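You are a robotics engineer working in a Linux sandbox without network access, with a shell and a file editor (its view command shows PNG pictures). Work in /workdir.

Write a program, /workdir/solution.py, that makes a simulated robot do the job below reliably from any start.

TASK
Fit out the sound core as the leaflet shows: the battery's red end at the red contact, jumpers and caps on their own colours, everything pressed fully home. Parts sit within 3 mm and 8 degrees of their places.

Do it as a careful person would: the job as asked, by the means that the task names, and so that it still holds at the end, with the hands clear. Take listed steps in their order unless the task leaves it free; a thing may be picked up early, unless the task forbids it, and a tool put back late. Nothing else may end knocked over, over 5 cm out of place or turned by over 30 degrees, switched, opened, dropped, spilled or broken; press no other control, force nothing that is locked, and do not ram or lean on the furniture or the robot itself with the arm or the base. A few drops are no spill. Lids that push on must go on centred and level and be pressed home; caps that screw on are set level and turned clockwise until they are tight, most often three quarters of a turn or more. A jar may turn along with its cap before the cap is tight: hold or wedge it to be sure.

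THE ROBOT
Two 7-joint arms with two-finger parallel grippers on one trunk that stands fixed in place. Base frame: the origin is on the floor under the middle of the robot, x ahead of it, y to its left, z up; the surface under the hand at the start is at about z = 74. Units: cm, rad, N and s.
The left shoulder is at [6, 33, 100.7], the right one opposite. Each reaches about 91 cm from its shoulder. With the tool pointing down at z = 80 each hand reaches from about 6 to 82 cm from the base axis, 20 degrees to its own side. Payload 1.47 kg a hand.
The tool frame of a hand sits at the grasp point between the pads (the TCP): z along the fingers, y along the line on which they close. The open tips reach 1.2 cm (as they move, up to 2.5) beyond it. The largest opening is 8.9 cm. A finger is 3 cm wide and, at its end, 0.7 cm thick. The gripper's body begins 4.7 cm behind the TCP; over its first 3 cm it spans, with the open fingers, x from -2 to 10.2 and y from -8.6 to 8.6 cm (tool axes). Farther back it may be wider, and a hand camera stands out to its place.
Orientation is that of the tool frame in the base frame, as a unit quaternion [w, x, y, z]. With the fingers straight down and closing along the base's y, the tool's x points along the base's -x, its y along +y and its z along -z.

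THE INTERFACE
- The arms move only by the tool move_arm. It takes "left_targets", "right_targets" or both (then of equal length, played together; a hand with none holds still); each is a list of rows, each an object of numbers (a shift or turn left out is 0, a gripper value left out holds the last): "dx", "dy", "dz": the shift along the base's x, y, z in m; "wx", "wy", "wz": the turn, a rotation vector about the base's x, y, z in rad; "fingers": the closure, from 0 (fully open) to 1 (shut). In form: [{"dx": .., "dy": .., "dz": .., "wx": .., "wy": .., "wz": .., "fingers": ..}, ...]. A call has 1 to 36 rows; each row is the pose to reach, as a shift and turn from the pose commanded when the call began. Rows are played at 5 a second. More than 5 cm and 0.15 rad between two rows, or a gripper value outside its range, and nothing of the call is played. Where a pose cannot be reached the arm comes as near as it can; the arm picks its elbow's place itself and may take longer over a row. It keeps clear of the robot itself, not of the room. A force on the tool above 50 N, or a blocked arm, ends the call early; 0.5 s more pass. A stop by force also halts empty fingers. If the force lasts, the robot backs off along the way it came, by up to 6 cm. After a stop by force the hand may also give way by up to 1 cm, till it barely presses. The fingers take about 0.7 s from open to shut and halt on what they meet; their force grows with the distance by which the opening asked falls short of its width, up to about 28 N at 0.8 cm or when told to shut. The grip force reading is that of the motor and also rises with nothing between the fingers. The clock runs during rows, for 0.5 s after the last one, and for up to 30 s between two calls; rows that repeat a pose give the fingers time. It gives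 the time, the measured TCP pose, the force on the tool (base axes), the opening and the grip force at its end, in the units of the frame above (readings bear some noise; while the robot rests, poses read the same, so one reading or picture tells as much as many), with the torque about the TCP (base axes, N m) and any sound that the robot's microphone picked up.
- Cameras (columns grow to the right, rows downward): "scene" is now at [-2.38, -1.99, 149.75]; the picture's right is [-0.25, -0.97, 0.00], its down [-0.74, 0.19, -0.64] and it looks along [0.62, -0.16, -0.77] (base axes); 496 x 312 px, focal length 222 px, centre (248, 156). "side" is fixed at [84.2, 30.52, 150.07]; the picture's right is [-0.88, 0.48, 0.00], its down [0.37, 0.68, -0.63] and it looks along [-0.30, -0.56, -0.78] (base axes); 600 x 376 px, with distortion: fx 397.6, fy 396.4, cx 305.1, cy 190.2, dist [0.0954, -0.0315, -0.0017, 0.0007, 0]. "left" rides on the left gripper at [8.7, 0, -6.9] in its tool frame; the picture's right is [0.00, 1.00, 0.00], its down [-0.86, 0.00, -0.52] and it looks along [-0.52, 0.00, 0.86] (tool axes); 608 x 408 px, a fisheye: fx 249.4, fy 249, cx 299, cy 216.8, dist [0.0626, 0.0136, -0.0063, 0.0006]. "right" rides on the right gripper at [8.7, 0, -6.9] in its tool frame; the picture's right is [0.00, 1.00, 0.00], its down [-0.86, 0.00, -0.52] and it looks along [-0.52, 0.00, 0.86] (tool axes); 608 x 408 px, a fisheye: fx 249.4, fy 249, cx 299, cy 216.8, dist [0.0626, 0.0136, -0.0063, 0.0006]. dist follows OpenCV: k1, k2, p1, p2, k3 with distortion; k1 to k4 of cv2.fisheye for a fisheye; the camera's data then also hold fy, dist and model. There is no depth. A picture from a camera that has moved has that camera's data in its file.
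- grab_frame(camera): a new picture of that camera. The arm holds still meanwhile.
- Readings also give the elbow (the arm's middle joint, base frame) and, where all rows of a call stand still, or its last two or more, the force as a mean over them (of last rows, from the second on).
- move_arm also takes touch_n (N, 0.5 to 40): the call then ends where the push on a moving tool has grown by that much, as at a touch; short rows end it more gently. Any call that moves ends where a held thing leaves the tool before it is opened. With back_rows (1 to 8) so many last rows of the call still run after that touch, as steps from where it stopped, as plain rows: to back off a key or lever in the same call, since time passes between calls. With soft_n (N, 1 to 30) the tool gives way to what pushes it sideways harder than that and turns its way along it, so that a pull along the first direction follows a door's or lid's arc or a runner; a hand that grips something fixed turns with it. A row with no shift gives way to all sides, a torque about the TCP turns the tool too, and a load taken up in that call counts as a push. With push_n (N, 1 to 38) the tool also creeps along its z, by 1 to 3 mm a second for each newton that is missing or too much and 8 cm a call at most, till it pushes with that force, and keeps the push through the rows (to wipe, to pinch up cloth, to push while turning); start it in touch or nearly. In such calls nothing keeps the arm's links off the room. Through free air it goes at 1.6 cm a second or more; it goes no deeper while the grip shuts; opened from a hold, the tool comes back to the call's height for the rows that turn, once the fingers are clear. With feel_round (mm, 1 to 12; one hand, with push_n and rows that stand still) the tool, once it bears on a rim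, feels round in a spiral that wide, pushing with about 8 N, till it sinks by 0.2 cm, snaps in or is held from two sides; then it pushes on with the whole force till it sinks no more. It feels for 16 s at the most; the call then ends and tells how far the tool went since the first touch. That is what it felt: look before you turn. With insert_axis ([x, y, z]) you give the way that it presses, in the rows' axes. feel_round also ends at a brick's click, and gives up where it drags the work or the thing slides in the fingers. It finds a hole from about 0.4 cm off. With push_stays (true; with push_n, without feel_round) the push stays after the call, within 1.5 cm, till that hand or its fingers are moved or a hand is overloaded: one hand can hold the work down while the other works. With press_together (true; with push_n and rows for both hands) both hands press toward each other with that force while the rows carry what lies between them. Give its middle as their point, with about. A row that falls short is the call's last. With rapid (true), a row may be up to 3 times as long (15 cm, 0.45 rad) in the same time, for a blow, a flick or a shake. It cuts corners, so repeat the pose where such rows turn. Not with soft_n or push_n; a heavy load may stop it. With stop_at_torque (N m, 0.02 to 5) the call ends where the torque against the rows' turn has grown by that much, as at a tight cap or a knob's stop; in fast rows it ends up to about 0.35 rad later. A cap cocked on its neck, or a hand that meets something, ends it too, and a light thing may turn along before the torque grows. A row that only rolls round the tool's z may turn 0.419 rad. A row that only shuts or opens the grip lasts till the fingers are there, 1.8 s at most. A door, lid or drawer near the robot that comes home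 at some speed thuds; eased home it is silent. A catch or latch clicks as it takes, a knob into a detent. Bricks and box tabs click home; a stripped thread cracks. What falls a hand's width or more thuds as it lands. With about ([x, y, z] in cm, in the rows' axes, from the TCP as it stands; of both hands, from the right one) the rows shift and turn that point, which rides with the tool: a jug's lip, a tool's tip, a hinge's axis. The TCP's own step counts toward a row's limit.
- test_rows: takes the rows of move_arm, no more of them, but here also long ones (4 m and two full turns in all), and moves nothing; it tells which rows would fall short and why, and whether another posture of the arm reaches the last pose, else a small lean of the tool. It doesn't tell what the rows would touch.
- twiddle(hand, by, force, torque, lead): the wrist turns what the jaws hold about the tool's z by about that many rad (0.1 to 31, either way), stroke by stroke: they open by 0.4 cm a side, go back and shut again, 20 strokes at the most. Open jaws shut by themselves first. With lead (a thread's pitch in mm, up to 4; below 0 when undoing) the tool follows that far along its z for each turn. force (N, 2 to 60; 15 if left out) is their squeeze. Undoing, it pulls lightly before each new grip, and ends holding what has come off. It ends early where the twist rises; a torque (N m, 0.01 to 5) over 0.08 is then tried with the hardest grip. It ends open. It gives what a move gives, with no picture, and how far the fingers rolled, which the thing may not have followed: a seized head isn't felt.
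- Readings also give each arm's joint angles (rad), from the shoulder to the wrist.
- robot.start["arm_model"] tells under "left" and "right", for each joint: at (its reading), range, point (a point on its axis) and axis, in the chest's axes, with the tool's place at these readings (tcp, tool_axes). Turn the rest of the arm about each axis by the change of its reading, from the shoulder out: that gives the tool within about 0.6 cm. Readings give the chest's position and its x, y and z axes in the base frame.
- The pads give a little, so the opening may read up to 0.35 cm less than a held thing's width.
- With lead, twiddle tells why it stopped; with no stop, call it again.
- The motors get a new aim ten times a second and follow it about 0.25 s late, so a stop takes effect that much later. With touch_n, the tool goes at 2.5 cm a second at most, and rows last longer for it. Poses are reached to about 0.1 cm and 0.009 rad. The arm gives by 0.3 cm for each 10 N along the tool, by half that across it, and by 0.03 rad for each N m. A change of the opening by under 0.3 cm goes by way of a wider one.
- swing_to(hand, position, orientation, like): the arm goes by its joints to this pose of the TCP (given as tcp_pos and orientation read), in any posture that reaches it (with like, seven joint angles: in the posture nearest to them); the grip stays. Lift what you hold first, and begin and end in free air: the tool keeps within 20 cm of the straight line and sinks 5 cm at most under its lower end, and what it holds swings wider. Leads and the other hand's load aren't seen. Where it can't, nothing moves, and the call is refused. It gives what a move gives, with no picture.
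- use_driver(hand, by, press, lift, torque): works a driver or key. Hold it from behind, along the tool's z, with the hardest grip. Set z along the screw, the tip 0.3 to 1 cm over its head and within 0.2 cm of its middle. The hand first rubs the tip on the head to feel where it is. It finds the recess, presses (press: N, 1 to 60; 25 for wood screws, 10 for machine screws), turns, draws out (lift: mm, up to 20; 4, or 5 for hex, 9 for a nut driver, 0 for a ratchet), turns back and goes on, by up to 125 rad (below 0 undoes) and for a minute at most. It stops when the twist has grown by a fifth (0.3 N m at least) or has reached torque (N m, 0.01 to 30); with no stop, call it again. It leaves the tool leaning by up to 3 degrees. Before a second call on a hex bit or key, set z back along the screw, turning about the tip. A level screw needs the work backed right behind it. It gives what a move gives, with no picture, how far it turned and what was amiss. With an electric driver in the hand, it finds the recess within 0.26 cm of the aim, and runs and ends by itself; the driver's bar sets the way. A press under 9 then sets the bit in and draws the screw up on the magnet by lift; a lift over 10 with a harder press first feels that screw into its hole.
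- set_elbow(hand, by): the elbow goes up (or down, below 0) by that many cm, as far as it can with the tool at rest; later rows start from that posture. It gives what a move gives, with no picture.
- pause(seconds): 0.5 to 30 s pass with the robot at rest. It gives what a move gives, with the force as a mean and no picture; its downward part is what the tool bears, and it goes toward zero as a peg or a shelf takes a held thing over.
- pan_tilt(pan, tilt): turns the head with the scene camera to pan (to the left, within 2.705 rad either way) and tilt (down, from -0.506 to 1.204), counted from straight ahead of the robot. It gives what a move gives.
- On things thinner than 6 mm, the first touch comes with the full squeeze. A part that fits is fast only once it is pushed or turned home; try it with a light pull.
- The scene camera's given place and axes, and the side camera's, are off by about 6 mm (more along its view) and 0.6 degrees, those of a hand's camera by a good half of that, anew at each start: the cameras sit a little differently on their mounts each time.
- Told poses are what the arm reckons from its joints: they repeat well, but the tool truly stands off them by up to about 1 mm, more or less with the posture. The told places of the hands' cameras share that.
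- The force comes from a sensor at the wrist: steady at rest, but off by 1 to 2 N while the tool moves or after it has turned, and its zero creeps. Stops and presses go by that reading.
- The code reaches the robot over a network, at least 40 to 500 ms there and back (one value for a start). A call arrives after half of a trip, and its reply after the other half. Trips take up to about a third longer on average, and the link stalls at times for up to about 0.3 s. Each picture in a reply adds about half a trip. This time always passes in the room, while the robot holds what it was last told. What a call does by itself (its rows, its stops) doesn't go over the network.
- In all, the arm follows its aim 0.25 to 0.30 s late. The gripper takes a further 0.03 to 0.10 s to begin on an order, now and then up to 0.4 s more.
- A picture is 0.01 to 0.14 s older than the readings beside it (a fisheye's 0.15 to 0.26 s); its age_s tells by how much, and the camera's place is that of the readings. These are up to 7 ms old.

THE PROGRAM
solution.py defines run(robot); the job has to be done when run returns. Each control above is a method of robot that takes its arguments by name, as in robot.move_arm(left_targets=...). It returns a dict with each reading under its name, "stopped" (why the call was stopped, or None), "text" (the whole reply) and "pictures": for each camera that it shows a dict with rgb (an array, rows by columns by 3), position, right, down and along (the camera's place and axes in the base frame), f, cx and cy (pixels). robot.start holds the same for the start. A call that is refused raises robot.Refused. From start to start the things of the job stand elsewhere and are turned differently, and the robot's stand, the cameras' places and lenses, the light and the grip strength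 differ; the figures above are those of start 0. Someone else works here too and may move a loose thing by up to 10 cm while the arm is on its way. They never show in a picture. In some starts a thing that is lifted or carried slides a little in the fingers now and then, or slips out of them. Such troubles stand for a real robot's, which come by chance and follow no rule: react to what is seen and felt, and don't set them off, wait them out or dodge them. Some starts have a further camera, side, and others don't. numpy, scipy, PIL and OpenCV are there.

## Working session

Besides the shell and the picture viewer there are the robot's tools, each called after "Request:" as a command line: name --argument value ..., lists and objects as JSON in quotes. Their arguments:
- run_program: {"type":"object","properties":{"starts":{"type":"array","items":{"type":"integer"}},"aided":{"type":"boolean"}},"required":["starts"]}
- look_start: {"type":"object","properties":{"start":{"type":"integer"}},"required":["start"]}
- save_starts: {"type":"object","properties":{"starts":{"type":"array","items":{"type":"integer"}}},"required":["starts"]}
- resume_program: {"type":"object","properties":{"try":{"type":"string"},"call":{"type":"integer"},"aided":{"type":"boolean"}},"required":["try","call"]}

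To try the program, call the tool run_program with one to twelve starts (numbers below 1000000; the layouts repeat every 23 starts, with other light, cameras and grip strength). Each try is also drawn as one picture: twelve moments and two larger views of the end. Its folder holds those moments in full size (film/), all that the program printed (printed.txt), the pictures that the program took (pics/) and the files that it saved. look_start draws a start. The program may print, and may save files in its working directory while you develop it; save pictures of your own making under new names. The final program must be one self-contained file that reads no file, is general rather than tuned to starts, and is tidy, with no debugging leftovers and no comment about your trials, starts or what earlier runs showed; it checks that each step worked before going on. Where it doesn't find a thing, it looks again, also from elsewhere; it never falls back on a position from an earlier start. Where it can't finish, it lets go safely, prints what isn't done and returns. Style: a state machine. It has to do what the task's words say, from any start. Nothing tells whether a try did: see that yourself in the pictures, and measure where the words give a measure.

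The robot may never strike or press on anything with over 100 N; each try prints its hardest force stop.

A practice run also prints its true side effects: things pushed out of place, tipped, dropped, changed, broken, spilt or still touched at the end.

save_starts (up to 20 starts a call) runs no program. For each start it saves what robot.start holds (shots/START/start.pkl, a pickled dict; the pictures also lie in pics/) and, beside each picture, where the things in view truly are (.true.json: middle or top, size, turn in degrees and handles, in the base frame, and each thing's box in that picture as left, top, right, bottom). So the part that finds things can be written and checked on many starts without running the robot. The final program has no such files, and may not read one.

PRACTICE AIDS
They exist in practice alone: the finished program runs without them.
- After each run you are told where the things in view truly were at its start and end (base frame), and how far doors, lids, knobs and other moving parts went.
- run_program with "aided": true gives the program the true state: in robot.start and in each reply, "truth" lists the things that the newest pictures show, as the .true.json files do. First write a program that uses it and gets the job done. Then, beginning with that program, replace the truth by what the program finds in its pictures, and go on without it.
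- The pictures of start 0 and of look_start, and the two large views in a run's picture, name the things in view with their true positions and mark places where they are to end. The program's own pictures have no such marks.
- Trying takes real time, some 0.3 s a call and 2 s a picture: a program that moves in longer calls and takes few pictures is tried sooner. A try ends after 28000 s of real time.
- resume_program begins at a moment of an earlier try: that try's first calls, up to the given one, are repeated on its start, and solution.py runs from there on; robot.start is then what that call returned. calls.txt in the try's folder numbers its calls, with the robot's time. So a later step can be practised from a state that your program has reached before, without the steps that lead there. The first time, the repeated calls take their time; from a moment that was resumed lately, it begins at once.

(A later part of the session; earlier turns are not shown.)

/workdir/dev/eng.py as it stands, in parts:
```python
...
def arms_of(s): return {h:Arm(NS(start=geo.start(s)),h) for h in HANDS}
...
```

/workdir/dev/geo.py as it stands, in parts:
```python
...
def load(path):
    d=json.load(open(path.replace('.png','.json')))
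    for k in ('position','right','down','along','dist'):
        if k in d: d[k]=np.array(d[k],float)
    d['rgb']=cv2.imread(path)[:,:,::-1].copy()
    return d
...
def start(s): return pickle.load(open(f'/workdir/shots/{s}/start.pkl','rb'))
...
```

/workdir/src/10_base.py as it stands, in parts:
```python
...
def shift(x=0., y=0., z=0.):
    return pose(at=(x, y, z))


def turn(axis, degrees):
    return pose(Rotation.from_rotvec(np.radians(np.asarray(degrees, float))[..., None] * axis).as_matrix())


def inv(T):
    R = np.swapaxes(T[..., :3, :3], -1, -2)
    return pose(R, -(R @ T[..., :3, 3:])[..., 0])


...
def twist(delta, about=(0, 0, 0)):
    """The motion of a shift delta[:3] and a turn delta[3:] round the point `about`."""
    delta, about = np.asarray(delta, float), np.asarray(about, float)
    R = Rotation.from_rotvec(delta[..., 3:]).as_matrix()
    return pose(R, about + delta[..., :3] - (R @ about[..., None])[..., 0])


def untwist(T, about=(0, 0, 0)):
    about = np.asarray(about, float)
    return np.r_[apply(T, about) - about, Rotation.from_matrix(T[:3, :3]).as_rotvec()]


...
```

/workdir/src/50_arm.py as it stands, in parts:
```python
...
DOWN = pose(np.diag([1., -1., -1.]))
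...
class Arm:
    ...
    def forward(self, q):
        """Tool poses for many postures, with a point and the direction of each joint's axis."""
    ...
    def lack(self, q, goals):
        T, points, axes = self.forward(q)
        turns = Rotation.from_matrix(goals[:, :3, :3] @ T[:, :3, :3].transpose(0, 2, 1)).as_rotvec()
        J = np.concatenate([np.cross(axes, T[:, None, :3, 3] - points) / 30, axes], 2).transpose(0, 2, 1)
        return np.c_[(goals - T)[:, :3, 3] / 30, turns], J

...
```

```bash
cd /workdir && cat src/80_job.py dev/hook.py dev/build.py dev/lg.sh
```

```text
class Job(Bench):
    """The state machine: each state is a method that does one thing, checks it and returns the next state."""

    def __init__(self, robot):
        super().__init__(robot)
        self.robot, self.part, self.move, self.held, self.home = robot, None, None, None, None
        self.ruled_out, self.searches = [], 0

    def survey(self):
        """Finds the board, calibrates the hand cameras on it and finds the parts."""
        self.board, _ = find_board([View(self.robot.start['pictures'][name]) for name in ('scene', *HANDS)], TABLE)
        self.room = Relief(self.board, [])
        for arm in self.arms:
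            arm.swing(PARKED[arm.hand])
        wide = self.tour()
        for arm, side in zip(self.arms[::-1], (-1, 1)):
            at = apply(self.board, [np.clip(apply(inv(self.board), [60, 10 * side, 0])[0], -8, 8), 0, 1])
            for yaw in (-110, -35, 35, 110):
                self.look(at + 13.5 * Z + 7 * turn(Z, yaw)[:3, 0], at, [arm], [yaw - 15, yaw, yaw + 15])
        self.board, agreement = calibrate(self.views, self.arms, self.board)
        self.spine, self.room = self.board, Relief(self.board, [])
        self.locate(wide, self.views[len(wide):])
        return self.choose

    def choose(self):
        """Takes up the first step of the leaflet that is not done."""
        self.part = next((part for part in self.parts if not part.fitted), None)
        if self.part is None:
            return self.finish
        return self.search if self.part.pose is None else self.plan if self.part.quality > SURE else self.inspect

    def search(self):
        """Looks for a part whose place is not known: first round where it was last seen, then everywhere."""
        part = self.part
        self.searches += 1
        if self.searches > 5:
            return self.finish
        if part.last_seen is not None and self.searches % 2:
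            views = self.look_round(part.last_seen, 20, (90, 180, 270))
        else:
            views = self.tour()
        self.locate(views, ruled_out=self.ruled_out)
        return self.choose

    def inspect(self):
        """Looks at the part from close by, to learn just how it lies."""
        part = self.part
        views = self.look_round(part.middle, 13.5, (105, 255))
        part.quality, T = Search(part.kind, part.middle, 0.9, views, self.board, self.things(part)).lying()
        if part.quality < FOUND:
            part.lose()
            return self.search
        part.pose, self.searches = T, 0
        return self.plan

    def plan(self):
        """Chooses the arm and the grip, and whether the part must be set down on the way."""
        part, relief = self.part, Relief(self.board, self.things(self.part))
        spot = relief.free_spot((48, 0))
        for spots in ([spot], [spot, spot + 0.6 * Z]):
            self.move = plan_move(part.kind, part.pose, self.spine @ part.seat, relief, self.arms, spots)
            if self.move:
                return self.pick
        return self.finish

    def pick(self):
        """Makes sure from above that the part still lies there, and grips it."""
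        part, (arm, width, take, _, _) = self.part, self.move
        part.picks += 1
        if part.picks > 6:
            return self.finish
        grip = inv(part.pose) @ take
        back = pose(at=(part.kind.shape.radius + 0.6) * unit(Z - take[2, 1] * take[:3, 1]))
        self.travel(arm, back @ take, width + PLAY)
        search = Search(part.kind, part.middle, 0.6, [arm.picture()], self.board, self.things(part))
        _, quality, T = search.refine(part.pose, spread((0.2, 0.2, 0.01), (0.1, 0.1, 1)))
        if quality < 0.7 * part.quality:
            return self.inspect
        part.pose, take = T, T @ grip
        if not arm.follow([back @ take, take], 0.5, rest=1, touch_n=5) and np.linalg.norm((arm.pose - take)[:3, 3]) > 0.2:
            raise Mishap(f'the fingers met something on their way to the {part.kind.name}')
        self.held = inv(arm.pose) @ shift(*(arm.pose - take)[:3, 3] @ take[:3, 1] * take[:3, 1]) @ T
        self.held[:3, :3] = inv(grip)[:3, :3]
        arm.grip(0)
        if not -0.5 < arm.opening - width < 0.15:
            raise Mishap(f'the fingers did not close on the {part.kind.name}')
        self.load, self.gripped = apply(self.held, part.kind.shape.corners), self.held
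        return self.carry

    def carry(self):
        self.travel(self.move.arm, self.move.put)
        self.see_hold()
        return self.align if self.move.seats else self.set_down

    def see_hold(self):
        """Takes a picture and learns from it how the part lies between the fingers."""
        kind, view = self.part.kind, self.arm.picture()
        T = view.tool @ self.gripped
        middle, closer = apply(T, kind.shape.middle), view.tool[:3, 1]
        ray = unit(middle - view.eye)
        across = np.cross(closer, ray)
        axes = np.kron(np.eye(2), np.array([across, closer, ray]).T)
        search = Search(kind, middle, 1.2, [view], self.board, self.things(self.part))
        score, quality, kept = search.refine(T, axes @ spread((0.2, 0.1, 0.002), (0.3, 0.1, 0.3)) @ axes.T)
        self.dev = quality
        self.held = inv(view.tool) @ kept
        return view

    def seated_tool(self):
        """The tool pose that has the held part in its seat."""
        return self.part.kind.nearest(self.arm.pose @ self.held, self.spine @ self.part.seat) @ inv(self.held)

    def set_down(self):
        arm, part, (_, width, take, put, _) = self.arm, self.part, self.move
        goal = part.kind.nearest(arm.pose @ self.held, put @ inv(take) @ part.pose) @ inv(self.held)
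        arm.follow([shift(z=1.2) @ goal, shift(z=-0.1) @ goal], 0.5, rest=1, touch_n=4)
        self.let_go()
        part.quality = 0
        return self.choose

    def let_go(self):
        arm = self.arm
        self.part.pose, self.held, self.load = arm.pose @ self.held, None, np.empty((0, 3))
        arm.grip(self.move.width + PLAY)

    def align(self):
        arm, part = self.arm, self.part
        self.home = self.seated_tool()
        arm.follow([shift(z=part.depth + 2) @ self.home, shift(z=part.depth + 0.5) @ self.home], 0.5, touch_n=4)
        view = self.see_hold()
        self.see_spine(view, (self.spine @ part.seat)[:3, 3], [(part.kind.shape, view.tool @ self.held)])
        self.home = self.seated_tool()
        return self.insert

    def insert(self):
        arm = self.arm
        arm.sounds.clear()
        arm.follow([shift(z=self.part.depth + 0.25) @ self.home], 0.3, rest=0, touch_n=4)
        arm.follow([shift(z=-0.1) @ self.home], 0.1, rest=1, touch_n=3)
        for force in (5, 7, 9, 11, 13, 16, 20):
            if 'snap' not in arm.sounds:
                arm.push(force)
        if 'snap' not in arm.sounds:
            arm.follow([shift(z=0.4) @ arm.pose], 0.05, touch_n=2)
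            arm.push(8)
            arm.push(28)
        self.let_go()
        return self.check

    def check(self):
        arm, part, kind = self.arm, self.part, self.part.kind
        self.travel(arm, arm.pose)
        view = arm.picture()
        self.see_spine(view, part.middle, [(kind.shape, part.pose)])
        seat = kind.nearest(part.pose, self.spine @ part.seat)
        search = Search(kind, apply(seat, kind.shape.middle), 1.5, [view], self.board, self.things(part))
        start = search.best(seat[None], np.arange(0, part.depth + 0.3, 0.07)[:, None] * Z, 1)[0]
        _, quality, part.pose = search.refine(start, spread((0.005, 0.005, 0.2), 0.5))
        self.dev = quality, seat, view
        self.mark_fitted(part, True)
        return self.choose

    def recover(self):
        if self.held is not None:
            self.let_go()
        self.arm.grip(self.move.width + PLAY)
        self.part.quality = 0
        return self.choose

    def finish(self):
        self.park()
        for part in self.parts:
            if not part.fitted:
                print(f'Not done: the {part.kind.name} is not fitted.')

    def run(self, state):
        while state:
            try:
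                state = state()
            except Mishap as mishap:
                print(f'Trying again: {mishap}.')
                state = self.recover


def run(robot):
    job = Job(robot)
    job.run(job.survey)


# ======== dev hook
import pickle,time,os,sys,traceback,glob,copy
_LOG=open('log.txt','w'); _t0=time.time()
np.set_printoptions(precision=2,suppress=True,linewidth=200)
def log(*a): print(*a,file=_LOG,flush=True)
_NAMES={'lens block':'lens','copper light module':'light module','purple crystal':'crystal','crystal cage':'cage','green battery':'battery','battery clip':'clip','orange button cap':'orange cap','blue button cap':'blue cap'}
class Spy:
    def __init__(s,r): s.r=r; s.Refused=r.Refused; s.start=r.start; s.n=0; s.job=None; s.pics=0
    def __getattr__(s,name):
        f=getattr(s.r,name)
        def g(**k):
            s.n+=1; _q=[s.job.arm and s.job.arm.joints]
            try: r=f(**k)
            except Exception as e: log('   REFUSED',name,e); raise
            j=s.job; a=j.arm
            if name=='grab_frame':
                s.last=r
                P=dict(r['pictures'][k['camera']]); pickle.dump(P,open(f'p{s.n}.pkl','wb')) if DUMP else None
                return r
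            o={x:y for x,y in k.items() if not x.endswith('targets') and x not in('position','orientation','like','insert_axis')}
            snd=[l for l in r['text'].split('\n') if 'heard' in l.lower()]
            rows=k.get('left_targets') or k.get('right_targets') or []
            grip=len(rows)==2 and 'fingers' in rows[0] and abs(rows[0]['dx'])<1e-9
            if a and (name=='move_arm' and (o or grip) or r['stopped'] or snd or name in('swing_to','set_elbow')):
                h=a.hand; keep=a.sounds[:]; a.read(r); a.sounds[:]=keep; rel=''
                if getattr(j,'home',None) is not None and j.state in('align','insert','press','feel','push','release','ram'): rel='rel '+str((inv(j.spine)[:3,:3]@(a.pose-j.home)[:3,3]))+' %.1fd'%angle_between(a.pose,j.home)
                if name in('swing_to','set_elbow'): rel=f'q {_q[0]} > {a.joints}'
                log(f'   #{s.n} {name[:5]}',o,'F',np.array(r[h+'_contact_force']).round(1),'o',r[h+'_opening'],rel,('TOUCH' if 'touch was asked' in r['stopped'] else 'STOP '+r['stopped'][:200]) if r['stopped'] else '',*snd)
            if TEXT and 'push_n' in k: log(r['text'])
            return r
        return g
DUMP=False; TEXT=False
def _ov(view,items,centre,half,n=240):
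    c=view.project(np.asarray(centre,float)); k=half*249/np.linalg.norm(centre-view.eye); s=n/(2*k)
    A=np.array([[s,0,n/2-s*c[0]],[0,s,n/2-s*c[1]]])
    im=cv2.warpAffine(view.rgb,A,(n,n),flags=cv2.INTER_CUBIC); im=(255*(np.clip(im,0,255)/255)**.8).astype(np.uint8)
    for i,(shape,T) in enumerate(items):
        e=Edges(view,shape,T,2,items[:i]+items[i+1:]); a=e.agreement()
        for p,g in zip(e.pixels@A[:,:2].T+A[:,2],a): cv2.circle(im,(int(p[0]*16),int(p[1]*16)),9,(0,255,0) if g>.4 else (255,0,255),-1,cv2.LINE_AA,4)
    return im
def snap(job,tag,views,items,centre,half):
    im=np.hstack([_ov(v,items,centre,half) for v in views]); cv2.putText(im,f'{job.robot.n} {tag}',(3,12),0,.4,(255,255,0))
    cv2.imwrite(f'ov{job.robot.n:04d}_{tag}.jpg',im[:,:,::-1])
def tw(T,about=(0,0,0)): d=untwist(T,about); return f'{d[:3]} {np.degrees(d[3:]).round(1)}'
def desc(T): return f"{np.degrees(np.arcsin(T[2,0])):.0f}/{np.degrees(np.arcsin(T[2,1])):.0f}y{np.degrees(np.arctan2(T[1,0],T[0,0])):.0f}"
def wrap(cls,name,after):
    f=getattr(cls,name)
    def g(self,*a,**k):
        r=f(self,*a,**k); after(self,r,*a); return r
    g.__name__=name; setattr(cls,name,g)
_Q=[]
wrap(Search,'lying',lambda s,r:_Q.append(round(float(r[0]),2)))
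_R=[None]
wrap(Search,'refine',lambda s,r,*a:_R.__setitem__(0,r))
def _true(j,kind,near):
    return [t for t in j.robot.last.get('truth',[]) if _NAMES.get(t['name'],t['name'])==kind.name and np.linalg.norm(np.array(t['centre'])-near)<2.5]
def _dump(j,view,tag,**k):
    pickle.dump(dict(pic=j.robot.last['pictures'][j.arm.hand],mount=j.arm.mount,camera=j.arm.camera,opening=view.opening,step=j.parts.index(j.part),board=j.board,spine=j.spine,
        fitted=[p.fitted for p in j.parts],poses=[p.pose for p in j.parts],truth=j.robot.last.get('truth'),**k),open(f'd{j.robot.n:04d}_{tag}.pkl','wb'))
def _fh(j,view,*a):
    k=j.part.kind; T=view.tool@j.held; nominal=j.gripped; m=apply(nominal,k.shape.middle); c=apply(T,k.shape.middle); _dump(j,view,j.state,gripped=j.gripped)
    log(f'   #{j.robot.n} hold q{j.dev:.2f}',untwist(j.held@inv(nominal),m)[:3],*[f"true {(np.array(t['centre'])-apply(view.tool,m))@view.tool[:3,:3]} {t['tilt']}" for t in _true(j,k,c)])
    if j.state=='carry': snap(j,'hold',[view],[(k.shape,T)],c,k.shape.radius+1)
wrap(Job,'see_hold',_fh)
def _ss(j,ag,view,*a):
    k=j.part.kind; seat=j.spine@j.part.seat
    log(f'   spine a{ag:.2f}',tw(inv(j.board@j.part.seat)@seat))
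    if j.held is not None: snap(j,'seat',[view],[(k.shape,view.tool@j.held),(j.assembly,j.spine)],seat[:3,3]+Z,k.shape.radius+2)
wrap(Job,'see_spine',_ss)
def _after(j,name):
    p=j.part
    if name in('survey','search'): log('   q',_Q,'missing',[q.kind.name for q in j.parts if q.pose is None])
    if name=='inspect':
        log('   q',_Q, *(() if p.pose is None else (apply(inv(j.board),p.middle),desc(p.pose))))
        if p.pose is not None and j.views: snap(j,'insp',j.views[-2:],[(p.kind.shape,p.pose)],p.middle,p.kind.shape.radius+1.5)
    if name=='plan' and j.move: m=j.move; j.planned=p.pose; log('   ',m.arm.hand,m.width,desc(m.take),'>',desc(m.put),m.seats)
    if name=='pick' and _R[0]: log('   hover q%.2f'%_R[0][1],tw(_R[0][2]@inv(j.planned),apply(j.planned,p.kind.shape.middle)))
    if name=='check':
        q,seat,view=j.dev; _dump(j,view,'check'); log(f'   seated q{q:.2f}',tw(inv(seat)@p.pose),*[f"true {apply(inv(j.spine),np.array(t['centre']))-apply(p.seat,p.kind.shape.middle)} {t['yaw']} {t['tilt']}" for t in _true(j,p.kind,p.middle)])
        snap(j,'check',[view],[(p.kind.shape,p.pose)],p.middle,p.kind.shape.radius+1.5)
    _Q.clear()
def _save(j):
    d=dict(spine=j.spine,board=j.board,parts=[{k:v for k,v in vars(p).items() if k!='kind'} for p in j.parts],arms=[(a.mount,a.camera,a.offset) for a in j.arms],arm=j.arm and j.arms.index(j.arm),
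           clock=max(a.reply['clock'] for a in j.arms),tcp=[a.told[:3,3] for a in j.arms])
    pickle.dump(d,open(f'state{j.robot.n:04d}.pkl','wb'))
def _load(j,d):
    j.spine,j.board=d['spine'],d['board']; j.room=Relief(j.board,[]); j.arm=None if d['arm'] is None else j.arms[d['arm']]
    for p,v in zip(j.parts,d['parts']): vars(p).update({k:v[k] for k in ('pose','fitted','last_seen','quality')})
    for a,v in zip(j.arms,d['arms']): a.mount,a.camera,a.offset=v; a.read(j.robot.start)
    j.mark_fitted(j.parts[0],j.parts[0].fitted)
RESUME=None; STOP=None
def run(robot):
    spy=Spy(robot); log(os.getcwd(),globals().get('SOFT'))
    if RESUME:
        d=pickle.loads(RESUME); spy.start=dict(robot.start); spy.start['arm_model']=d['arm_model']
        spy.start['pictures']={h:dict(rgb=np.zeros((4,4,3)),f=1,cx=0,cy=0,right=X,down=Y,along=Z,position=X) for h in HANDS}
    j=spy.job=Job(spy); j.state=''
    first=j.survey
    if RESUME: _load(j,d); first=j.choose; spy.n=d['n']
    def traced(state):
        def g():
            j.state=name=state.__name__
            if name=='choose':
                _save(j)
                if STOP and sum(p.fitted for p in j.parts)>=STOP: return None
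            else: log(f'{name} [{j.part.kind.name if j.part else ""}] #{spy.n} t={max(a.reply["clock"] for a in j.arms):.0f} real={time.time()-_t0:.0f}')
            try: nxt=state()
            except Mishap as m: log('   MISHAP',m); raise
            _after(j,name)
            return nxt and (nxt if getattr(nxt,'traced',0) else traced(nxt))
        g.traced=1; g.__name__=state.__name__
        return g
    j.recover=traced(j.recover)
    try: j.run(traced(first))
    except Exception: log(traceback.format_exc()); print(traceback.format_exc()[-600:])
    log('END',spy.n,f'real={time.time()-_t0:.0f} cpu={time.process_time():.0f}')
import sys,glob,pickle
src=''.join(open(f).read() for f in sorted(glob.glob('/workdir/src/*.py')))
if sys.argv[1:2]!=['final']:
    src+=open('/workdir/dev/hook.py').read()
    for a in sys.argv[1:]:
        if a.startswith('resume='):
            run,n=a[7:].split(':'); d=pickle.load(open(f'/workdir/runs/{run}/state{int(n):04d}.pkl','rb')); d['n']=int(n)
            d['arm_model']=pickle.load(open('/workdir/shots/%d/start.pkl'%(int(run.split('start')[1])%23),'rb'))['arm_model']
            src+=f'RESUME={pickle.dumps(d)!r}\n'
        elif a.endswith('.py'): src+=open(a).read()
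        else: src+=a+'\n'
open('/workdir/solution.py','w').write(src); compile(src,'s','exec')
#!/bin/bash
sed -e 's/  */ /g; s/\[ /[/g; s/ \]/]/g; s/move_ //; s/np.float64//g' -e "s/'//g; s/, soft_n: 2//; s/ real=[0-9]*//; s/\([^0-9]\)0\./\1./g; s/ (left hand)//; s/ (right hand)//; s/heard: //g; s/{push_n: \([0-9]*\)}/P\1/; s/{touch_n: \([0-9]*\)}/T\1/; s/{} /G /; s/-\.\([] ]\)/.\1/g" "$@"
```

```bash
cd /workdir && ls runs | tail -20 && ls dev && ls runs/013_start10 | head -30 && ls runs/013_start10/film && cat dev/exp2.py && cat dev/p1.py
```

```text
010_start16
010_start19
010_start2
010_start4
010_start5
010_start6
010_start8
010_start9
011_start2
012_start10
012_start12
012_start2
012_start7
013_start10
013_start12
013_start2
013_start22
013_start5
013_start7
014_start2
SP.pkl
armlib.py
b0.py
b1.py
boot.pkl
boot.py
build.py
c1.py
c2.py
cal.pkl
cal0.py
cal1.py
cal2.pkl
cal2.py
dimfit.py
eng.py
exp1.py
exp2.py
f0.py
f1.py
f2.py
f3.py
geo.py
hook.py
kin.py
learn.py
learn2.py
lg.sh
m0.py
model_run.py
models0.py
mont.py
mounts.pkl
o1.txt
o2.txt
p1.py
p2.py
pf.py
pf1.pkl
pf2.pkl
pf2.py
pf3.py
s1.py
snd.py
sp0.py
sp1.py
sp2.py
spine.pkl
spine2.pkl
survey_run.py
tones.pkl
v1.py
v2.py
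v3.py
v4.py
v5.py
calls.txt
d0062_carry.pkl
d0064_align.pkl
d0080_check.pkl
d0089_carry.pkl
d0091_align.pkl
d0102_check.pkl
d0112_carry.pkl
d0130_carry.pkl
d0132_align.pkl
d0138_check.pkl
d0145_carry.pkl
d0147_align.pkl
d0153_check.pkl
d0160_carry.pkl
d0162_align.pkl
d0168_check.pkl
d0177_carry.pkl
d0179_align.pkl
d0185_check.pkl
d0204_carry.pkl
d0206_align.pkl
d0212_check.pkl
d0219_carry.pkl
d0221_align.pkl
d0227_check.pkl
d0241_carry.pkl
d0243_align.pkl
d0252_check.pkl
d0259_carry.pkl
00_0s.png
01_23s.png
02_55s.png
03_82s.png
04_145s.png
05_182s.png
06_242s.png
07_302s.png
08_378s.png
09_473s.png
10_622s.png
11_764s.png
def run(robot):
    a=Arm(robot,'left'); t=[0]
    def show(tag):
        q=a.inverse(a.pose[None])[0][0]; c=a.reply['clock']; print(tag,f'{c-t[0]:.1f}s',a.joints,'ideal',q[[0,1,3,5,6]]); t[0]=c
    P=lambda x,y,z,yaw=0,tilt=0: shift(x,y,z)@turn(Z,yaw)@turn(Y,-tilt)@DOWN
    print(a.swing(P(45,48,95))); show('park')
    a.follow([P(55,5,86)]); show('move')
    a.play([a.pose@turn(Z,-23*k) for k in range(1,7)]); show('roll 138')
    a.play([a.pose@turn(Z,23*k) for k in range(1,7)]); show('roll back')
    a.follow([P(55,5,86,138)]); show('yaw 138')
    a.follow([P(55,5,86,0)]); show('yaw back')
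    for p in ((45,30,86),(66,-10,86),(45,0,86),(62,35,86),(45,48,95)):
        a.follow([P(*p)]); show(str(p))
    a.follow([P(55,5,90,0,60)]); show('tilt')
    a.follow([P(55,5,90,0,0)]); show('tilt back')
    a.follow([P(55,5,90,120,0)]); show('yaw')
    print(a.swing(a.pose)); show('swing in place')
    print(a.swing(P(45,30,90,-120,30))); show('swing far')
    print(a.swing(P(55,0,90,90,0))); show('swing far')
from eng import *
boot=pickle.load(open('boot.pkl','rb')); cal=pickle.load(open('cal.pkl','rb'))
def desc(T): return f"{np.degrees(np.arcsin(T[2,0])):.0f}/{np.degrees(np.arcsin(T[2,1])):.0f}y{np.degrees(np.arctan2(T[1,0],T[0,0])):.0f}"
for s in eval(sys.argv[1]):
    S=cal[s][0]; arms=list(arms_of(s).values()); parts=[[t['kind'],T] for t,T,a,i in boot[s]]; done=[]; t0=time.time(); line=[]
    for n,x,z,deep in STEPS:
        k=KINDS[n]; p=[p for p in parts if p[0]==n][0]; parts=[q for q in parts if q is not p]; seat=S@shift(x,0,FLOOR+z)
        R=Relief(S,[(SPINE,S),(FITTINGS,S)]+done+[(KINDS[m].shape,T) for m,T in parts]); T=p[1]; out=n[:7]+':'
        for it in range(4):
            sp=R.free_spot([48,0]); m=plan_move(k,T,seat,R,arms,[sp]) or plan_move(k,T,seat,R,arms,[sp,sp+.6*Z])
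            if m is None: out+='NONE'; break
            T=m.put@inv(m.take)@T; T=k.laid(T,apply(T,k.shape.middle),sp[2])
            tip=apply(inv(S)@m.put,[0,0,tip_height(m.width)])
            out+=f"{m.arm.hand[0]} w{m.width} {desc(m.take)}>{desc(m.put)} "+(f"x{tip[0]-x:.1f} z{tip[2]:.2f}" if m.seats else '| ')
            if m.seats: break
        if len(sys.argv)>2 or '|' in out or 'NONE' in out: line.append(out)
        done.append((k.shape,seat))
    print(s,f'{time.time()-t0:.0f}s',*line,sep='\n   ',flush=True)
```

View /workdir/start0/pics/000_scene.png

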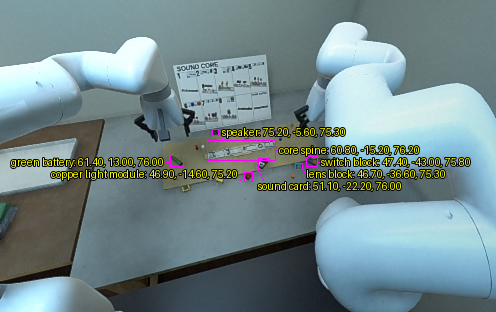

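```bash
cd /workdir && cat runs/014_start2/printed.txt; for s in 2 7; do echo == $s; grep -n -E "swing|set_e|MISHAP|REFUSED" runs/013_start$s/log.txt | dev/lg.sh | cut -c1-220 | head -24; done; for s in 10 12 22 5; do echo == $s; grep -n -E "swing|set_e|MISHAP|REFUSED" runs/013_start$s/log.txt | dev/lg.sh | cut -c1-220 | head; done; python - <<'E'
import pickle,numpy as np
d=pickle.load(open('shots/2/start.pkl','rb'))
for h in('left','right'):
    m=d['arm_model'][h]; print({k:np.round(v,2).tolist() for k,v in m.items()})
E
```

```text
True
park 3.7s [-0.35 -0.15 -0.02  2.26  0.    1.03 -0.37] ideal [-0.37 -0.15  2.26  1.03 -0.37]
move 3.6s [ 0.21  0.45  0.36  1.79 -0.19  0.93  0.65] ideal [0.52 0.43 1.79 0.92 0.52]
roll 138 2.1s [ 0.54  0.43 -0.02  1.79  0.01  0.92  2.93] ideal [0.52 0.43 1.79 0.92 2.93]
roll back 2.2s [ 0.18  0.46  0.39  1.79 -0.21  0.94  0.65] ideal [0.52 0.43 1.8  0.92 0.51]
yaw 138 6.1s [ 0.55  0.43 -0.03  1.79  0.01  0.93  2.92] ideal [0.52 0.43 1.79 0.92 2.93]
yaw back 6.2s [ 0.19  0.45  0.38  1.79 -0.2   0.93  0.65] ideal [0.52 0.42 1.8  0.92 0.51]
(45, 30, 86) 2.8s [-0.15 -0.1   0.22  2.48  0.03  0.75  0.05] ideal [ 0.08 -0.1   2.49  0.75  0.08]
(66, -10, 86) 3.2s [ 0.56  1.23  0.25  0.43 -0.23  1.5   0.66] ideal [0.61 1.19 0.55 1.46 0.61]
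(45, 0, 86) 2.8s [ 0.45  0.27  0.27  2.03 -0.1   0.85  0.78] ideal [0.7  0.26 2.03 0.84 0.71]
(62, 35, 86) 3.4s [-0.05  0.41  0.02  1.81 -0.01  0.91 -0.03] ideal [-0.04  0.41  1.82  0.91 -0.04]
(45, 48, 95) 2.6s [-0.24 -0.15 -0.12  2.26 -0.02  1.03 -0.35] ideal [-0.37 -0.15  2.26  1.03 -0.37]
tilt 3.6s [-1.2  -0.91  1.78  2.47 -0.11 -0.31  1.18] ideal [0.64 0.17 2.28 0.59 2.4 ]
tilt back 3.1s [-2.09 -0.45  2.52  1.74  0.29  1.05  0.33] ideal [0.52 0.37 1.75 1.02 0.52]
yaw 5.6s [-1.82 -0.6   2.15  1.72  0.55  1.14  2.26] ideal [0.52 0.38 1.74 1.03 2.61]
True
swing in place 3.8s [0.52 0.38 0.   1.74 0.   1.02 2.61] ideal [0.52 0.38 1.74 1.03 2.61]
True
swing far 6.8s [-0.19  0.07  0.04  2.17  0.42  1.27 -2.44] ideal [-0.15  0.07  2.17  1.27 -2.45]
True
swing far 6.3s [ 0.6   0.47 -0.01  1.61  0.01  1.07  2.16] ideal [0.59 0.47 1.61 1.07 2.16]
== 2
3: #4 set_e {hand: left, by: 25} F [-.5 -.3 -.3] o 8.89 q [-.84 -.32 1.66 2.48 -.02 .34 .89] > [-.87 -.25 1.67 2.48 -.21 .35 1.03] 
4: #8 set_e {hand: left, by: 25} F [-.4 -.1 -.3] o 8.89 q [-.62 -.39 1.29 2.6 -.06 .48 1.25] > [-.37 -.21 1. 2.58 -.44 .53 1.53] 
5: #12 set_e {hand: left, by: 25} F [-.3 -.3 -.1] o 8.89 q [-.58 -.16 .96 2.53 -.48 .7 1.8] > [-.58 -.16 .96 2.53 -.48 .7 1.8] 
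6: #23 set_e {hand: right, by: 25} F [-.6 2.2 .9] o 8.89 q [-.74 -.27 1.46 2.48 -.28 .57 1.48] > [-.69 -.17 1.4 2.47 -.45 .6 1.61] 
7: #27 set_e {hand: right, by: 25} F [-.6 2. .7] o 8.89 q [-.76 -.24 1.22 2.52 -.34 .7 1.77] > [-.5 -.14 .97 2.51 -.49 .75 1.89] 
8: #43 set_e {hand: right, by: 25} F [-1.4 1.1 2.6] o 8.89 q [-.27 .82 .96 1.55 -.64 1.31 .47] > [.07 .62 .46 1.58 -.26 1.18 .25] 
125: MISHAP the fingers did not close on the switch block
194: MISHAP the fingers did not close on the cutoff pin
205: #231 set_e {hand: right, by: 25} F [.4 1.2 -2.9] o 1.96 q [-1.87 -.87 2.52 2.03 -.19 -.7 .61] > [-2.13 -.78 2.88 2.04 .03 -.69 .2] 
210: #238 set_e {hand: right, by: 25} F [-.5 -.6 2.2] o 1.4 q [-2.3 -1.32 2.05 .52 -2.04 -1.44 2.46] > [-2.3 -1.32 2.05 .52 -2.04 -1.44 2.46] 
211: REFUSED swing_to it found no way there; nothing moved
212: MISHAP the right hand did not get to its goal
217: REFUSED move_arm row 1 steps farther than a row can; nothing moved
== 7
3: #5 set_e {hand: left, by: 25} F [.4 .3 .5] o 8.87 q [-.98 -.46 1.86 2.33 .2 .42 .81] > [-1.56 -.17 2.42 2.31 -.5 .47 1.31] 
4: #9 set_e {hand: left, by: 25} F [.9 .8 .5] o 8.87 q [-1.68 .23 2.24 2.63 -1.02 .47 1.43] > [-1.68 .23 2.24 2.62 -1.02 .47 1.43] 
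5: #13 set_e {hand: left, by: 25} F [1. 1. .7] o 8.87 q [-1.81 .33 2.23 2.64 -1.05 .72 1.76] > [-2.04 .26 2.45 2.65 -.96 .64 1.7] 
6: #17 set_e {hand: left, by: 25} F [.4 .6 1.2] o 8.87 q [-2.09 -.44 2.28 1.95 .29 .78 .59] > [-2.22 -.39 2.44 1.96 .17 .77 .68] 
7: #21 set_e {hand: left, by: 25} F [. 1. 1.5] o 8.87 q [-2.13 -.56 2.5 1.69 .24 .89 .85] > [-2.29 -.52 2.7 1.7 .09 .87 .94] 
8: #25 set_e {hand: left, by: 25} F [-.1 .7 .8] o 8.87 q [-2.08 -.87 2.49 1.19 .35 1.13 1.02] > [-2.41 -.77 3.05 1.21 -.11 1.1 1.24] 
9: #29 set_e {hand: left, by: 25} F [-.3 .2 2.1] o 8.87 q [-1.82 .99 2.61 1.75 -.56 2.23 .64] > [-2.81 .65 2.84 1.81 -.19 1.95 .01] 
10: #32 set_e {hand: right, by: 25} F [-.3 .5 1.5] o 8.87 q [-.56 -.34 1.18 2.62 -.16 .48 1.3] > [-.45 -.27 1.06 2.61 -.32 .5 1.41] 
11: #36 set_e {hand: right, by: 25} F [-.4 .2 1.4] o 8.87 q [-.68 -.28 1.03 2.6 -.33 .63 1.65] > [-.46 -.21 .8 2.59 -.47 .66 1.75] 
12: #52 set_e {hand: right, by: 25} F [-.8 .7 1.7] o 8.87 q [-.24 .8 .92 1.55 -.6 1.29 .45] > [.18 .6 .31 1.58 -.17 1.17 .19] 
13: #60 set_e {hand: left, by: 25} F [-.1 .6 1.4] o 8.87 q [-2.03 -.85 2.38 1.39 .41 1.19 -1.32] > [-2.22 -.75 2.68 1.4 .17 1.14 -1.18] 
14: #64 set_e {hand: left, by: 25} F [-.5 .3 1.6] o 8.87 q [-2.15 -.91 2.44 1.2 .52 1.39 -.31] > [-2.35 -.82 2.79 1.22 .25 1.32 -.17] 
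15: #68 set_e {hand: left, by: 25} F [-.4 .3 1.8] o 8.87 q [-2.15 -.81 2.48 1.36 .62 1.28 .58] > [-2.45 -.72 2.93 1.37 .29 1.19 .75] 
16: #72 set_e {hand: left, by: 25} F [.6 . 1.9] o 8.87 q [-2.02 -.82 2.39 1.46 .79 1.05 1.81] > [-2.21 -.72 2.68 1.48 .55 .95 1.93] 
21: #77 set_e {hand: left, by: 25} F [.1 .5 .8] o 3.17 q [-2.5 -.7 2.43 1.64 .54 .99 -1.58] > [-2.76 -.61 2.77 1.66 .27 .93 -1.42] 
26: #84 set_e {hand: left, by: 25} F [-.5 .2 .] o 2.59 q [-2.15 -.75 2.46 1.51 .52 1.06 -1.39] > [-2.45 -.64 2.88 1.53 .19 .99 -1.21] 
47: #104 set_e {hand: left, by: 25} F [.5 .1 .] o 3.2 q [-2.17 -.73 2.49 1.56 .53 1. -1.41] > [-2.52 -.63 2.95 1.58 .17 .92 -1.2] 
53: #108 set_e {hand: left, by: 25} F [.1 .3 .2] o 8.87 q [-2.13 .86 2.63 1.78 -.45 2.1 .42] > [-2.83 .66 2.84 1.82 -.19 1.94 .01] 
83: #139 set_e {hand: left, by: 25} F [.3 -.3 1.3] o 3.31 q [-2.25 -.8 2.46 1.47 .53 1.06 .78] > [-2.48 -.7 2.8 1.49 .25 .99 .93] 
88: #147 set_e {hand: left, by: 25} F [-.1 . -.5] o 2.68 q [-1.91 -1.03 2.02 1.39 .93 1.29 -1.49] > [-2.33 -.72 2.77 1.43 .28 1.05 -1.18] 
102: #160 set_e {hand: left, by: 25} F [.3 .1 -.6] o 3.31 q [-1.9 -1.09 1.98 1.38 1.01 1.32 -1.49] > [-2.33 -.74 2.76 1.43 .31 1.03 -1.17] 
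108: #165 set_e {hand: left, by: 25} F [.6 .1 .3] o 3.31 q [-2.33 -.97 2.27 1.31 .74 1.2 1.11] > [-2.73 -.77 2.93 1.35 .16 1.04 1.39] 
113: #173 set_e {hand: left, by: 25} F [.6 -.2 .] o 2.68 q [-2.59 -1.28 2.42 .5 -2.13 -1.25 2.29] > [-2.6 -1.29 2.42 .45 -2.13 -1.26 2.31] 
114: REFUSED swing_to it found no way there; nothing moved
== 10
3: #4 set_e {hand: left, by: 25} F [-.9 .4 -2.2] o 8.88 q [-.53 -.33 1.28 2.64 .03 .29 .77] > [-.46 -.27 1.19 2.63 -.15 .29 .9] 
4: #8 set_e {hand: left, by: 25} F [-.7 .1 -1.9] o 8.88 q [-.49 -.44 1.06 2.72 -.01 .43 1.1] > [-.21 -.3 .72 2.71 -.39 .46 1.38] 
5: #21 set_e {hand: right, by: 25} F [1.1 -1.8 5.7] o 8.88 q [-.51 -.25 1.24 2.61 -.23 .3 .97] > [-.41 -.19 1.13 2.6 -.39 .32 1.09] 
6: #25 set_e {hand: right, by: 25} F [1.1 -2.1 5.4] o 8.88 q [-.41 -.36 .97 2.7 -.2 .45 1.25] > [-.29 -.31 .83 2.7 -.35 .46 1.36] 
7: #39 set_e {hand: right, by: 25} F [.9 -1.8 4.3] o 8.88 q [-.25 .8 .91 1.58 -.49 1.14 1.35] > [.29 .58 .16 1.6 .08 1.06 1.] 
69: #110 set_e {hand: left, by: 25} F [. .3 -.9] o .99 q [2.15 1.31 -1.33 2.39 2.74 .68 -1.49] > [1.8 .6 -1.08 2.33 3.04 .48 -2.47] 
75: #118 set_e {hand: left, by: 25} F [. .4 .7] o 8.88 q [1.46 .69 -.96 1.84 .9 .96 1.65] > [.83 .45 -.2 1.89 .34 .73 1.98] 
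156: #188 set_e {hand: left, by: 25} F [-.3 -.2 -1.1] o 1.83 q [.11 1.25 -.34 .36 .15 1.94 -.09] > [.12 1.21 -.31 .44 .12 1.9 -.09] 
157: REFUSED swing_to it found no way there; nothing moved
158: MISHAP the left hand did not get to its goal
== 12
3: #4 set_e {hand: left, by: 25} F [1. .2 -1.1] o 8.89 q [-.65 -.3 1.39 2.59 -.03 .29 .8] > [-.61 -.23 1.32 2.58 -.22 .3 .94] 
4: #8 set_e {hand: left, by: 25} F [1.2 .1 -1.1] o 8.89 q [-.57 -.41 1.14 2.68 -.04 .42 1.13] > [-.27 -.26 .8 2.67 -.43 .47 1.42] 
5: #21 set_e {hand: right, by: 25} F [-.4 -1.5 -.9] o 8.89 q [-.51 -.23 1.2 2.61 -.26 .29 .96] > [-.28 -.14 .95 2.59 -.52 .33 1.15] 
6: #37 set_e {hand: right, by: 25} F [-.5 -1.5 -.7] o 8.89 q [-.27 .83 .92 1.54 -.52 1.17 1.34] > [.1 .63 .39 1.56 -.08 1.08 1.08] 
== 22
3: #5 set_e {hand: left, by: 25} F [.7 . 1.4] o 8.88 q [-1.24 -.59 2.16 2. .2 .56 .91] > [-1.7 -.4 2.65 2. -.34 .58 1.29] 
4: #9 set_e {hand: left, by: 25} F [.4 -.3 1.7] o 8.88 q [-1.48 -.07 2.26 2.42 -.61 .43 1.31] > [-1.48 -.07 2.26 2.42 -.61 .43 1.31] 
5: #13 set_e {hand: left, by: 25} F [.5 .3 .7] o 8.88 q [-1.46 .06 2.1 2.46 -.78 .69 1.77] > [-1.46 .06 2.1 2.46 -.78 .69 1.77] 
6: #17 set_e {hand: left, by: 25} F [.5 . 1.5] o 8.88 q [-2.05 -.55 2.37 1.77 .31 .87 .74] > [-2.51 -.43 2.91 1.78 -.06 .84 .99] 
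7: #21 set_e {hand: left, by: 25} F [-.1 -.2 1.3] o 8.88 q [-2.15 -.74 2.6 1.37 .23 1.03 1.] > [-2.28 -.7 2.79 1.37 .09 1.02 1.08] 
8: #25 set_e {hand: left, by: 25} F [.1 -.2 1.5] o 8.88 q [-1.87 -1.23 1.87 .99 1.06 1.36 .35] > [-2.3 -.87 2.95 1.06 .03 1.09 .72] 
9: #29 set_e {hand: left, by: 25} F [. . 1.8] o 8.88 q [-1.78 1.01 2.62 1.75 -.58 2.25 .67] > [-2.7 .67 2.79 1.81 -.23 1.96 .07] 
10: #32 set_e {hand: right, by: 25} F [-.8 -1. 1.5] o 8.88 q [-.64 -.17 1.09 2.51 -.44 .72 1.82] > [-.64 -.17 1.09 2.51 -.44 .72 1.82] 
11: #50 set_e {hand: right, by: 25} F [-1.2 -1. 1.4] o 8.88 q [-.32 .84 .99 1.56 -.65 1.32 .45] > [. .63 .51 1.58 -.29 1.19 .23] 
12: #58 set_e {hand: left, by: 25} F [. -.4 1.] o 8.88 q [-2.11 -1.02 2.48 1.06 .58 1.24 -1.24] > [-2.33 -.92 2.9 1.09 .21 1.16 -1.08] 
== 5
3: #5 set_e {hand: left, by: 25} F [-2.9 1.1 .9] o 8.88 q [-1.38 -.55 2.2 2.03 .18 .5 .81] > [-1.6 -.44 2.44 2.04 -.14 .5 1.03] 
4: #9 set_e {hand: left, by: 25} F [-3. 1. .8] o 8.88 q [-1.4 -.13 2.04 2.43 -.46 .34 1.07] > [-1.4 -.13 2.04 2.43 -.46 .34 1.07] 
5: #13 set_e {hand: left, by: 25} F [-2.9 1.1 .8] o 8.88 q [-1.58 .28 1.88 2.58 -1.09 .42 1.22] > [-1.71 .2 2.01 2.59 -.99 .35 1.15] 
6: #17 set_e {hand: left, by: 25} F [-2.8 1.4 1.1] o 8.88 q [-.53 .61 .93 1.79 -.69 .9 .69] > [-.04 .42 .34 1.82 -.26 .77 .42] 
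7: #26 set_e {hand: right, by: 25} F [.5 -.2 .1] o 8.88 q [-.65 -.16 1.04 2.57 -.5 .43 1.36] > [-.65 -.16 1.04 2.57 -.5 .43 1.36] 
45: #91 set_e {hand: right, by: 25} F [.1 .5 -1.2] o 1.77 q [-.58 1.31 1.36 1.52 -.9 1. -.86] > [-.03 .72 .41 1.56 .35 .79 -1.55] 
66: #110 set_e {hand: left, by: 25} F [-.8 .3 .1] o 3.31 q [-.03 .16 -.18 .41 .01 2.57 -.41] > [-.03 .16 -.18 .41 .01 2.57 -.41] 
125: #161 set_e {hand: right, by: 25} F [.2 -.3 .1] o 2.83 q [-.25 .78 .97 1.72 -.73 1.05 -.92] > [.14 .56 .45 1.75 -.29 .9 -1.18] 
177: #214 set_e {hand: right, by: 25} F [.7 .5 .5] o 2.21 q [-.05 1.06 .91 1.24 -1. 1.02 .73] > [.2 .88 .43 1.28 -.53 .83 .55] Traceback (most recent call last):
  File "<stdin>", line 4, in <module>
    return _wrapfunc(a, 'round', decimals=decimals, out=out)
    return _wrapit(obj, method, *args, **kwds)
    result = getattr(arr, method)(*args, **kwds)
numpy._core._exceptions._UFuncOutputCastingError: Cannot cast ufunc 'multiply' output from dtype('float64') to dtype('bool') with casting rule 'same_kind'
```

```bash
cd /workdir && cat dev/eng.py && head -c 900 runs/014_start2/calls.txt && cat > dev/k1.py <<'E'
from eng import *
a=arms_of(2)['left']; print(a.low,a.high)
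P=lambda x,y,z,yaw=0,tilt=0: shift(x,y,z)@turn(Z,yaw)@turn(Y,-tilt)@DOWN
def sim(q,T,W=np.ones(7),lam=1e-4):
    A=a.forward(q[None])[0][0]; c=untwist(T@inv(A),A[:3,3])
    for t in np.linspace(0,1,60)[1:]:
        G=twist(c*t,A[:3,3])@A
        for _ in range(2):
            e,J=a.lack(q[None],G[None]); J=J[0]*W; q=q+W*(J.T@np.linalg.solve(J@J.T+lam*np.eye(6),e[0]))
    return q
data=[(P(55,5,86),[0.21,0.45,0.36,1.79,-0.19,0.93,0.65]),(P(55,5,86,138),[0.54,0.43,-0.02,1.79,0.01,0.92,2.93]),(P(55,5,86),[0.18,0.46,0.39,1.79,-0.21,0.94,0.65]),
(P(45,30,86),[-0.15,-0.1,0.22,2.48,0.03,0.75,0.05]),(P(66,-10,86),[0.56,1.23,0.25,0.43,-0.23,1.5,0.66]),(P(45,0,86),[0.45,0.27,0.27,2.03,-0.1,0.85,0.78]),(P(62,35,86),[-0.05,0.41,0.02,1.81,-0.01,0.91,-0.03]),(P(45,48,95),[-0.24,-0.15,-0.12,2.26,-0.02,1.03,-0.35]),
(P(55,5,90,0,60),[-1.2,-0.91,1.78,2.47,-0.11,-0.31,1.18]),(P(55,5,90),[-2.09,-0.45,2.52,1.74,0.29,1.05,0.33]),(P(55,5,90,120),[-1.82,-0.6,2.15,1.72,0.55,1.14,2.26])]
q=np.array([-0.35,-0.15,-0.02,2.26,0.,1.03,-0.37])
for T,r in data:
    print(sim(q,T).round(2),r); q=np.array(r)
E
cd dev && OMP_NUM_THREADS=1 python k1.py
```

```text
import sys,glob,json,pickle,time,os
sys.path.insert(0,'/workdir/dev')
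import geo
from geo import save
for f in sorted(glob.glob('/workdir/src/*.py')): exec(compile(open(f).read(),f,'exec'))
np.set_printoptions(precision=3,suppress=True,linewidth=170)
def truth(s):
    seen={}
    for f in sorted(glob.glob(f'/workdir/shots/{s}/pics/*.true.json')):
        for t in json.load(open(f))['things']: seen[(t['name'],tuple(t['centre']))]=t
    return list(seen.values())
def overlay(view,items,centre,half,n=256,hiders=(),gamma=.8):
    c=view.project(np.asarray(centre,float)); k=half*249/np.linalg.norm(centre-view.eye); s=n/(2*k)
    A=np.array([[s,0,n/2-s*c[0]],[0,s,n/2-s*c[1]]])
    im=cv2.warpAffine(view.rgb,A,(n,n),flags=cv2.INTER_CUBIC); im=(255*(np.clip(im,0,255)/255)**gamma).astype(np.uint8)
    for shape,T in items:
        e=Edges(view,shape,T,2,hiders); a=e.agreement()
        for p,g in zip(e.pixels@A[:,:2].T+A[:,2],a):
            cv2.circle(im,(int(p[0]*16),int(p[1]*16)),10,(0,255,0) if g>.4 else (255,0,255),-1,cv2.LINE_AA,4)
    return im
def sheet(ims,cols,fn):
    ims=list(ims)+[np.zeros_like(ims[0])]*(-len(ims)%cols)
    save(fn,np.vstack([np.hstack(ims[i:i+cols]) for i in range(0,len(ims),cols)]))
def survey(s):
    d=sorted(glob.glob(f'/workdir/runs/008_start{s}/views.pkl')+glob.glob(f'/workdir/runs/01[01]_start{s}/views.pkl'))[-1]
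    return pickle.load(open(d,'rb'))
SURVEYED=[0,1,2,3,4,5,6,8,9,11,13,14,16,19]
def full(view,items,scale=1.25,own=False):
    im=cv2.resize(view.rgb,None,fx=scale,fy=scale,interpolation=cv2.INTER_CUBIC).clip(0,255).astype(np.uint8)
    for shape,T in items:
        e=Edges(view,shape,T,2,own=own); a=e.agreement()
        for p,g in zip((e.pixels+.5)*scale-.5,a): cv2.circle(im,(int(p[0]*16),int(p[1]*16)),9,(0,255,0) if g>.4 else (255,0,255),-1,cv2.LINE_AA,4)
    return im
from types import SimpleNamespace as NS
CAMERA = shift(8.7, 0, -6.87) @ turn(Y, -31.1) @ turn(Z, 90)
def arms_of(s): return {h:Arm(NS(start=geo.start(s)),h) for h in HANDS}
def calibrated(s):
    S,m=pickle.load(open('/workdir/dev/cal.pkl','rb'))[s]; A=arms_of(s)
    for h in HANDS: A[h].mount,A[h].camera=m[h]
    return S,[HandView(v,A[v['hand']],v['opening']) for v in survey(s)[1]]
NAMES={'lens block':'lens','copper light module':'light module','purple crystal':'crystal','crystal cage':'cage','green battery':'battery','battery clip':'clip','orange button cap':'orange cap','blue button cap':'blue cap'}
def things(s): return [dict(t,kind=NAMES.get(t['name'],t['name'])) for t in truth(s) if NAMES.get(t['name'],t['name']) in KINDS]
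1 3.7 s swing_to
2 7.3 s move_arm
3 9.4 s move_arm
4 11.6 s move_arm
5 15.3 s move_arm
6 17.7 s move_arm
7 21.8 s move_arm
8 23.9 s move_arm
9 26.7 s move_arm
10 29.9 s move_arm
11 32.7 s move_arm
12 36.1 s move_arm
13 38.7 s move_arm
14 42.3 s move_arm
15 45.4 s move_arm
16 49.2 s move_arm
17 51.0 s move_arm
18 54.8 s swing_to
19 61.6 s swing_to
20 67.9 s swing_to
[-3.054 -2.025 -3.054 -0.052 -3.054 -1.658 -3.054] [3.054 2.059 3.054 3.159 3.054 3.107 3.054]
[ 0.19  0.45  0.38  1.79 -0.2   0.93  0.65] [0.21, 0.45, 0.36, 1.79, -0.19, 0.93, 0.65]
[ 0.55  0.43 -0.03  1.8   0.02  0.92  2.92] [0.54, 0.43, -0.02, 1.79, 0.01, 0.92, 2.93]
[ 0.19  0.45  0.37  1.79 -0.2   0.93  0.65] [0.18, 0.46, 0.39, 1.79, -0.21, 0.94, 0.65]
[-0.17 -0.1   0.25  2.48  0.04  0.75  0.05] [-0.15, -0.1, 0.22, 2.48, 0.03, 0.75, 0.05]
[ 0.67  1.62  0.17 -0.31 -0.18  1.82  0.6 ] [0.56, 1.23, 0.25, 0.43, -0.23, 1.5, 0.66]
[ 0.32  0.29  0.4   2.03 -0.15  0.85  0.81] [0.45, 0.27, 0.27, 2.03, -0.1, 0.85, 0.78]
[-0.06  0.41  0.02  1.81 -0.01  0.91 -0.03] [-0.05, 0.41, 0.02, 1.81, -0.01, 0.91, -0.03]
[-0.24 -0.15 -0.12  2.26 -0.02  1.04 -0.35] [-0.24, -0.15, -0.12, 2.26, -0.02, 1.03, -0.35]
[-1.2  -0.91  1.79  2.47 -0.08 -0.31  1.15] [-1.2, -0.91, 1.78, 2.47, -0.11, -0.31, 1.18]
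[-2.07 -0.45  2.49  1.74  0.31  1.05  0.31] [-2.09, -0.45, 2.52, 1.74, 0.29, 1.05, 0.33]
[-1.82 -0.59  2.15  1.72  0.54  1.13  2.26] [-1.82, -0.6, 2.15, 1.72, 0.55, 1.14, 2.26]
```

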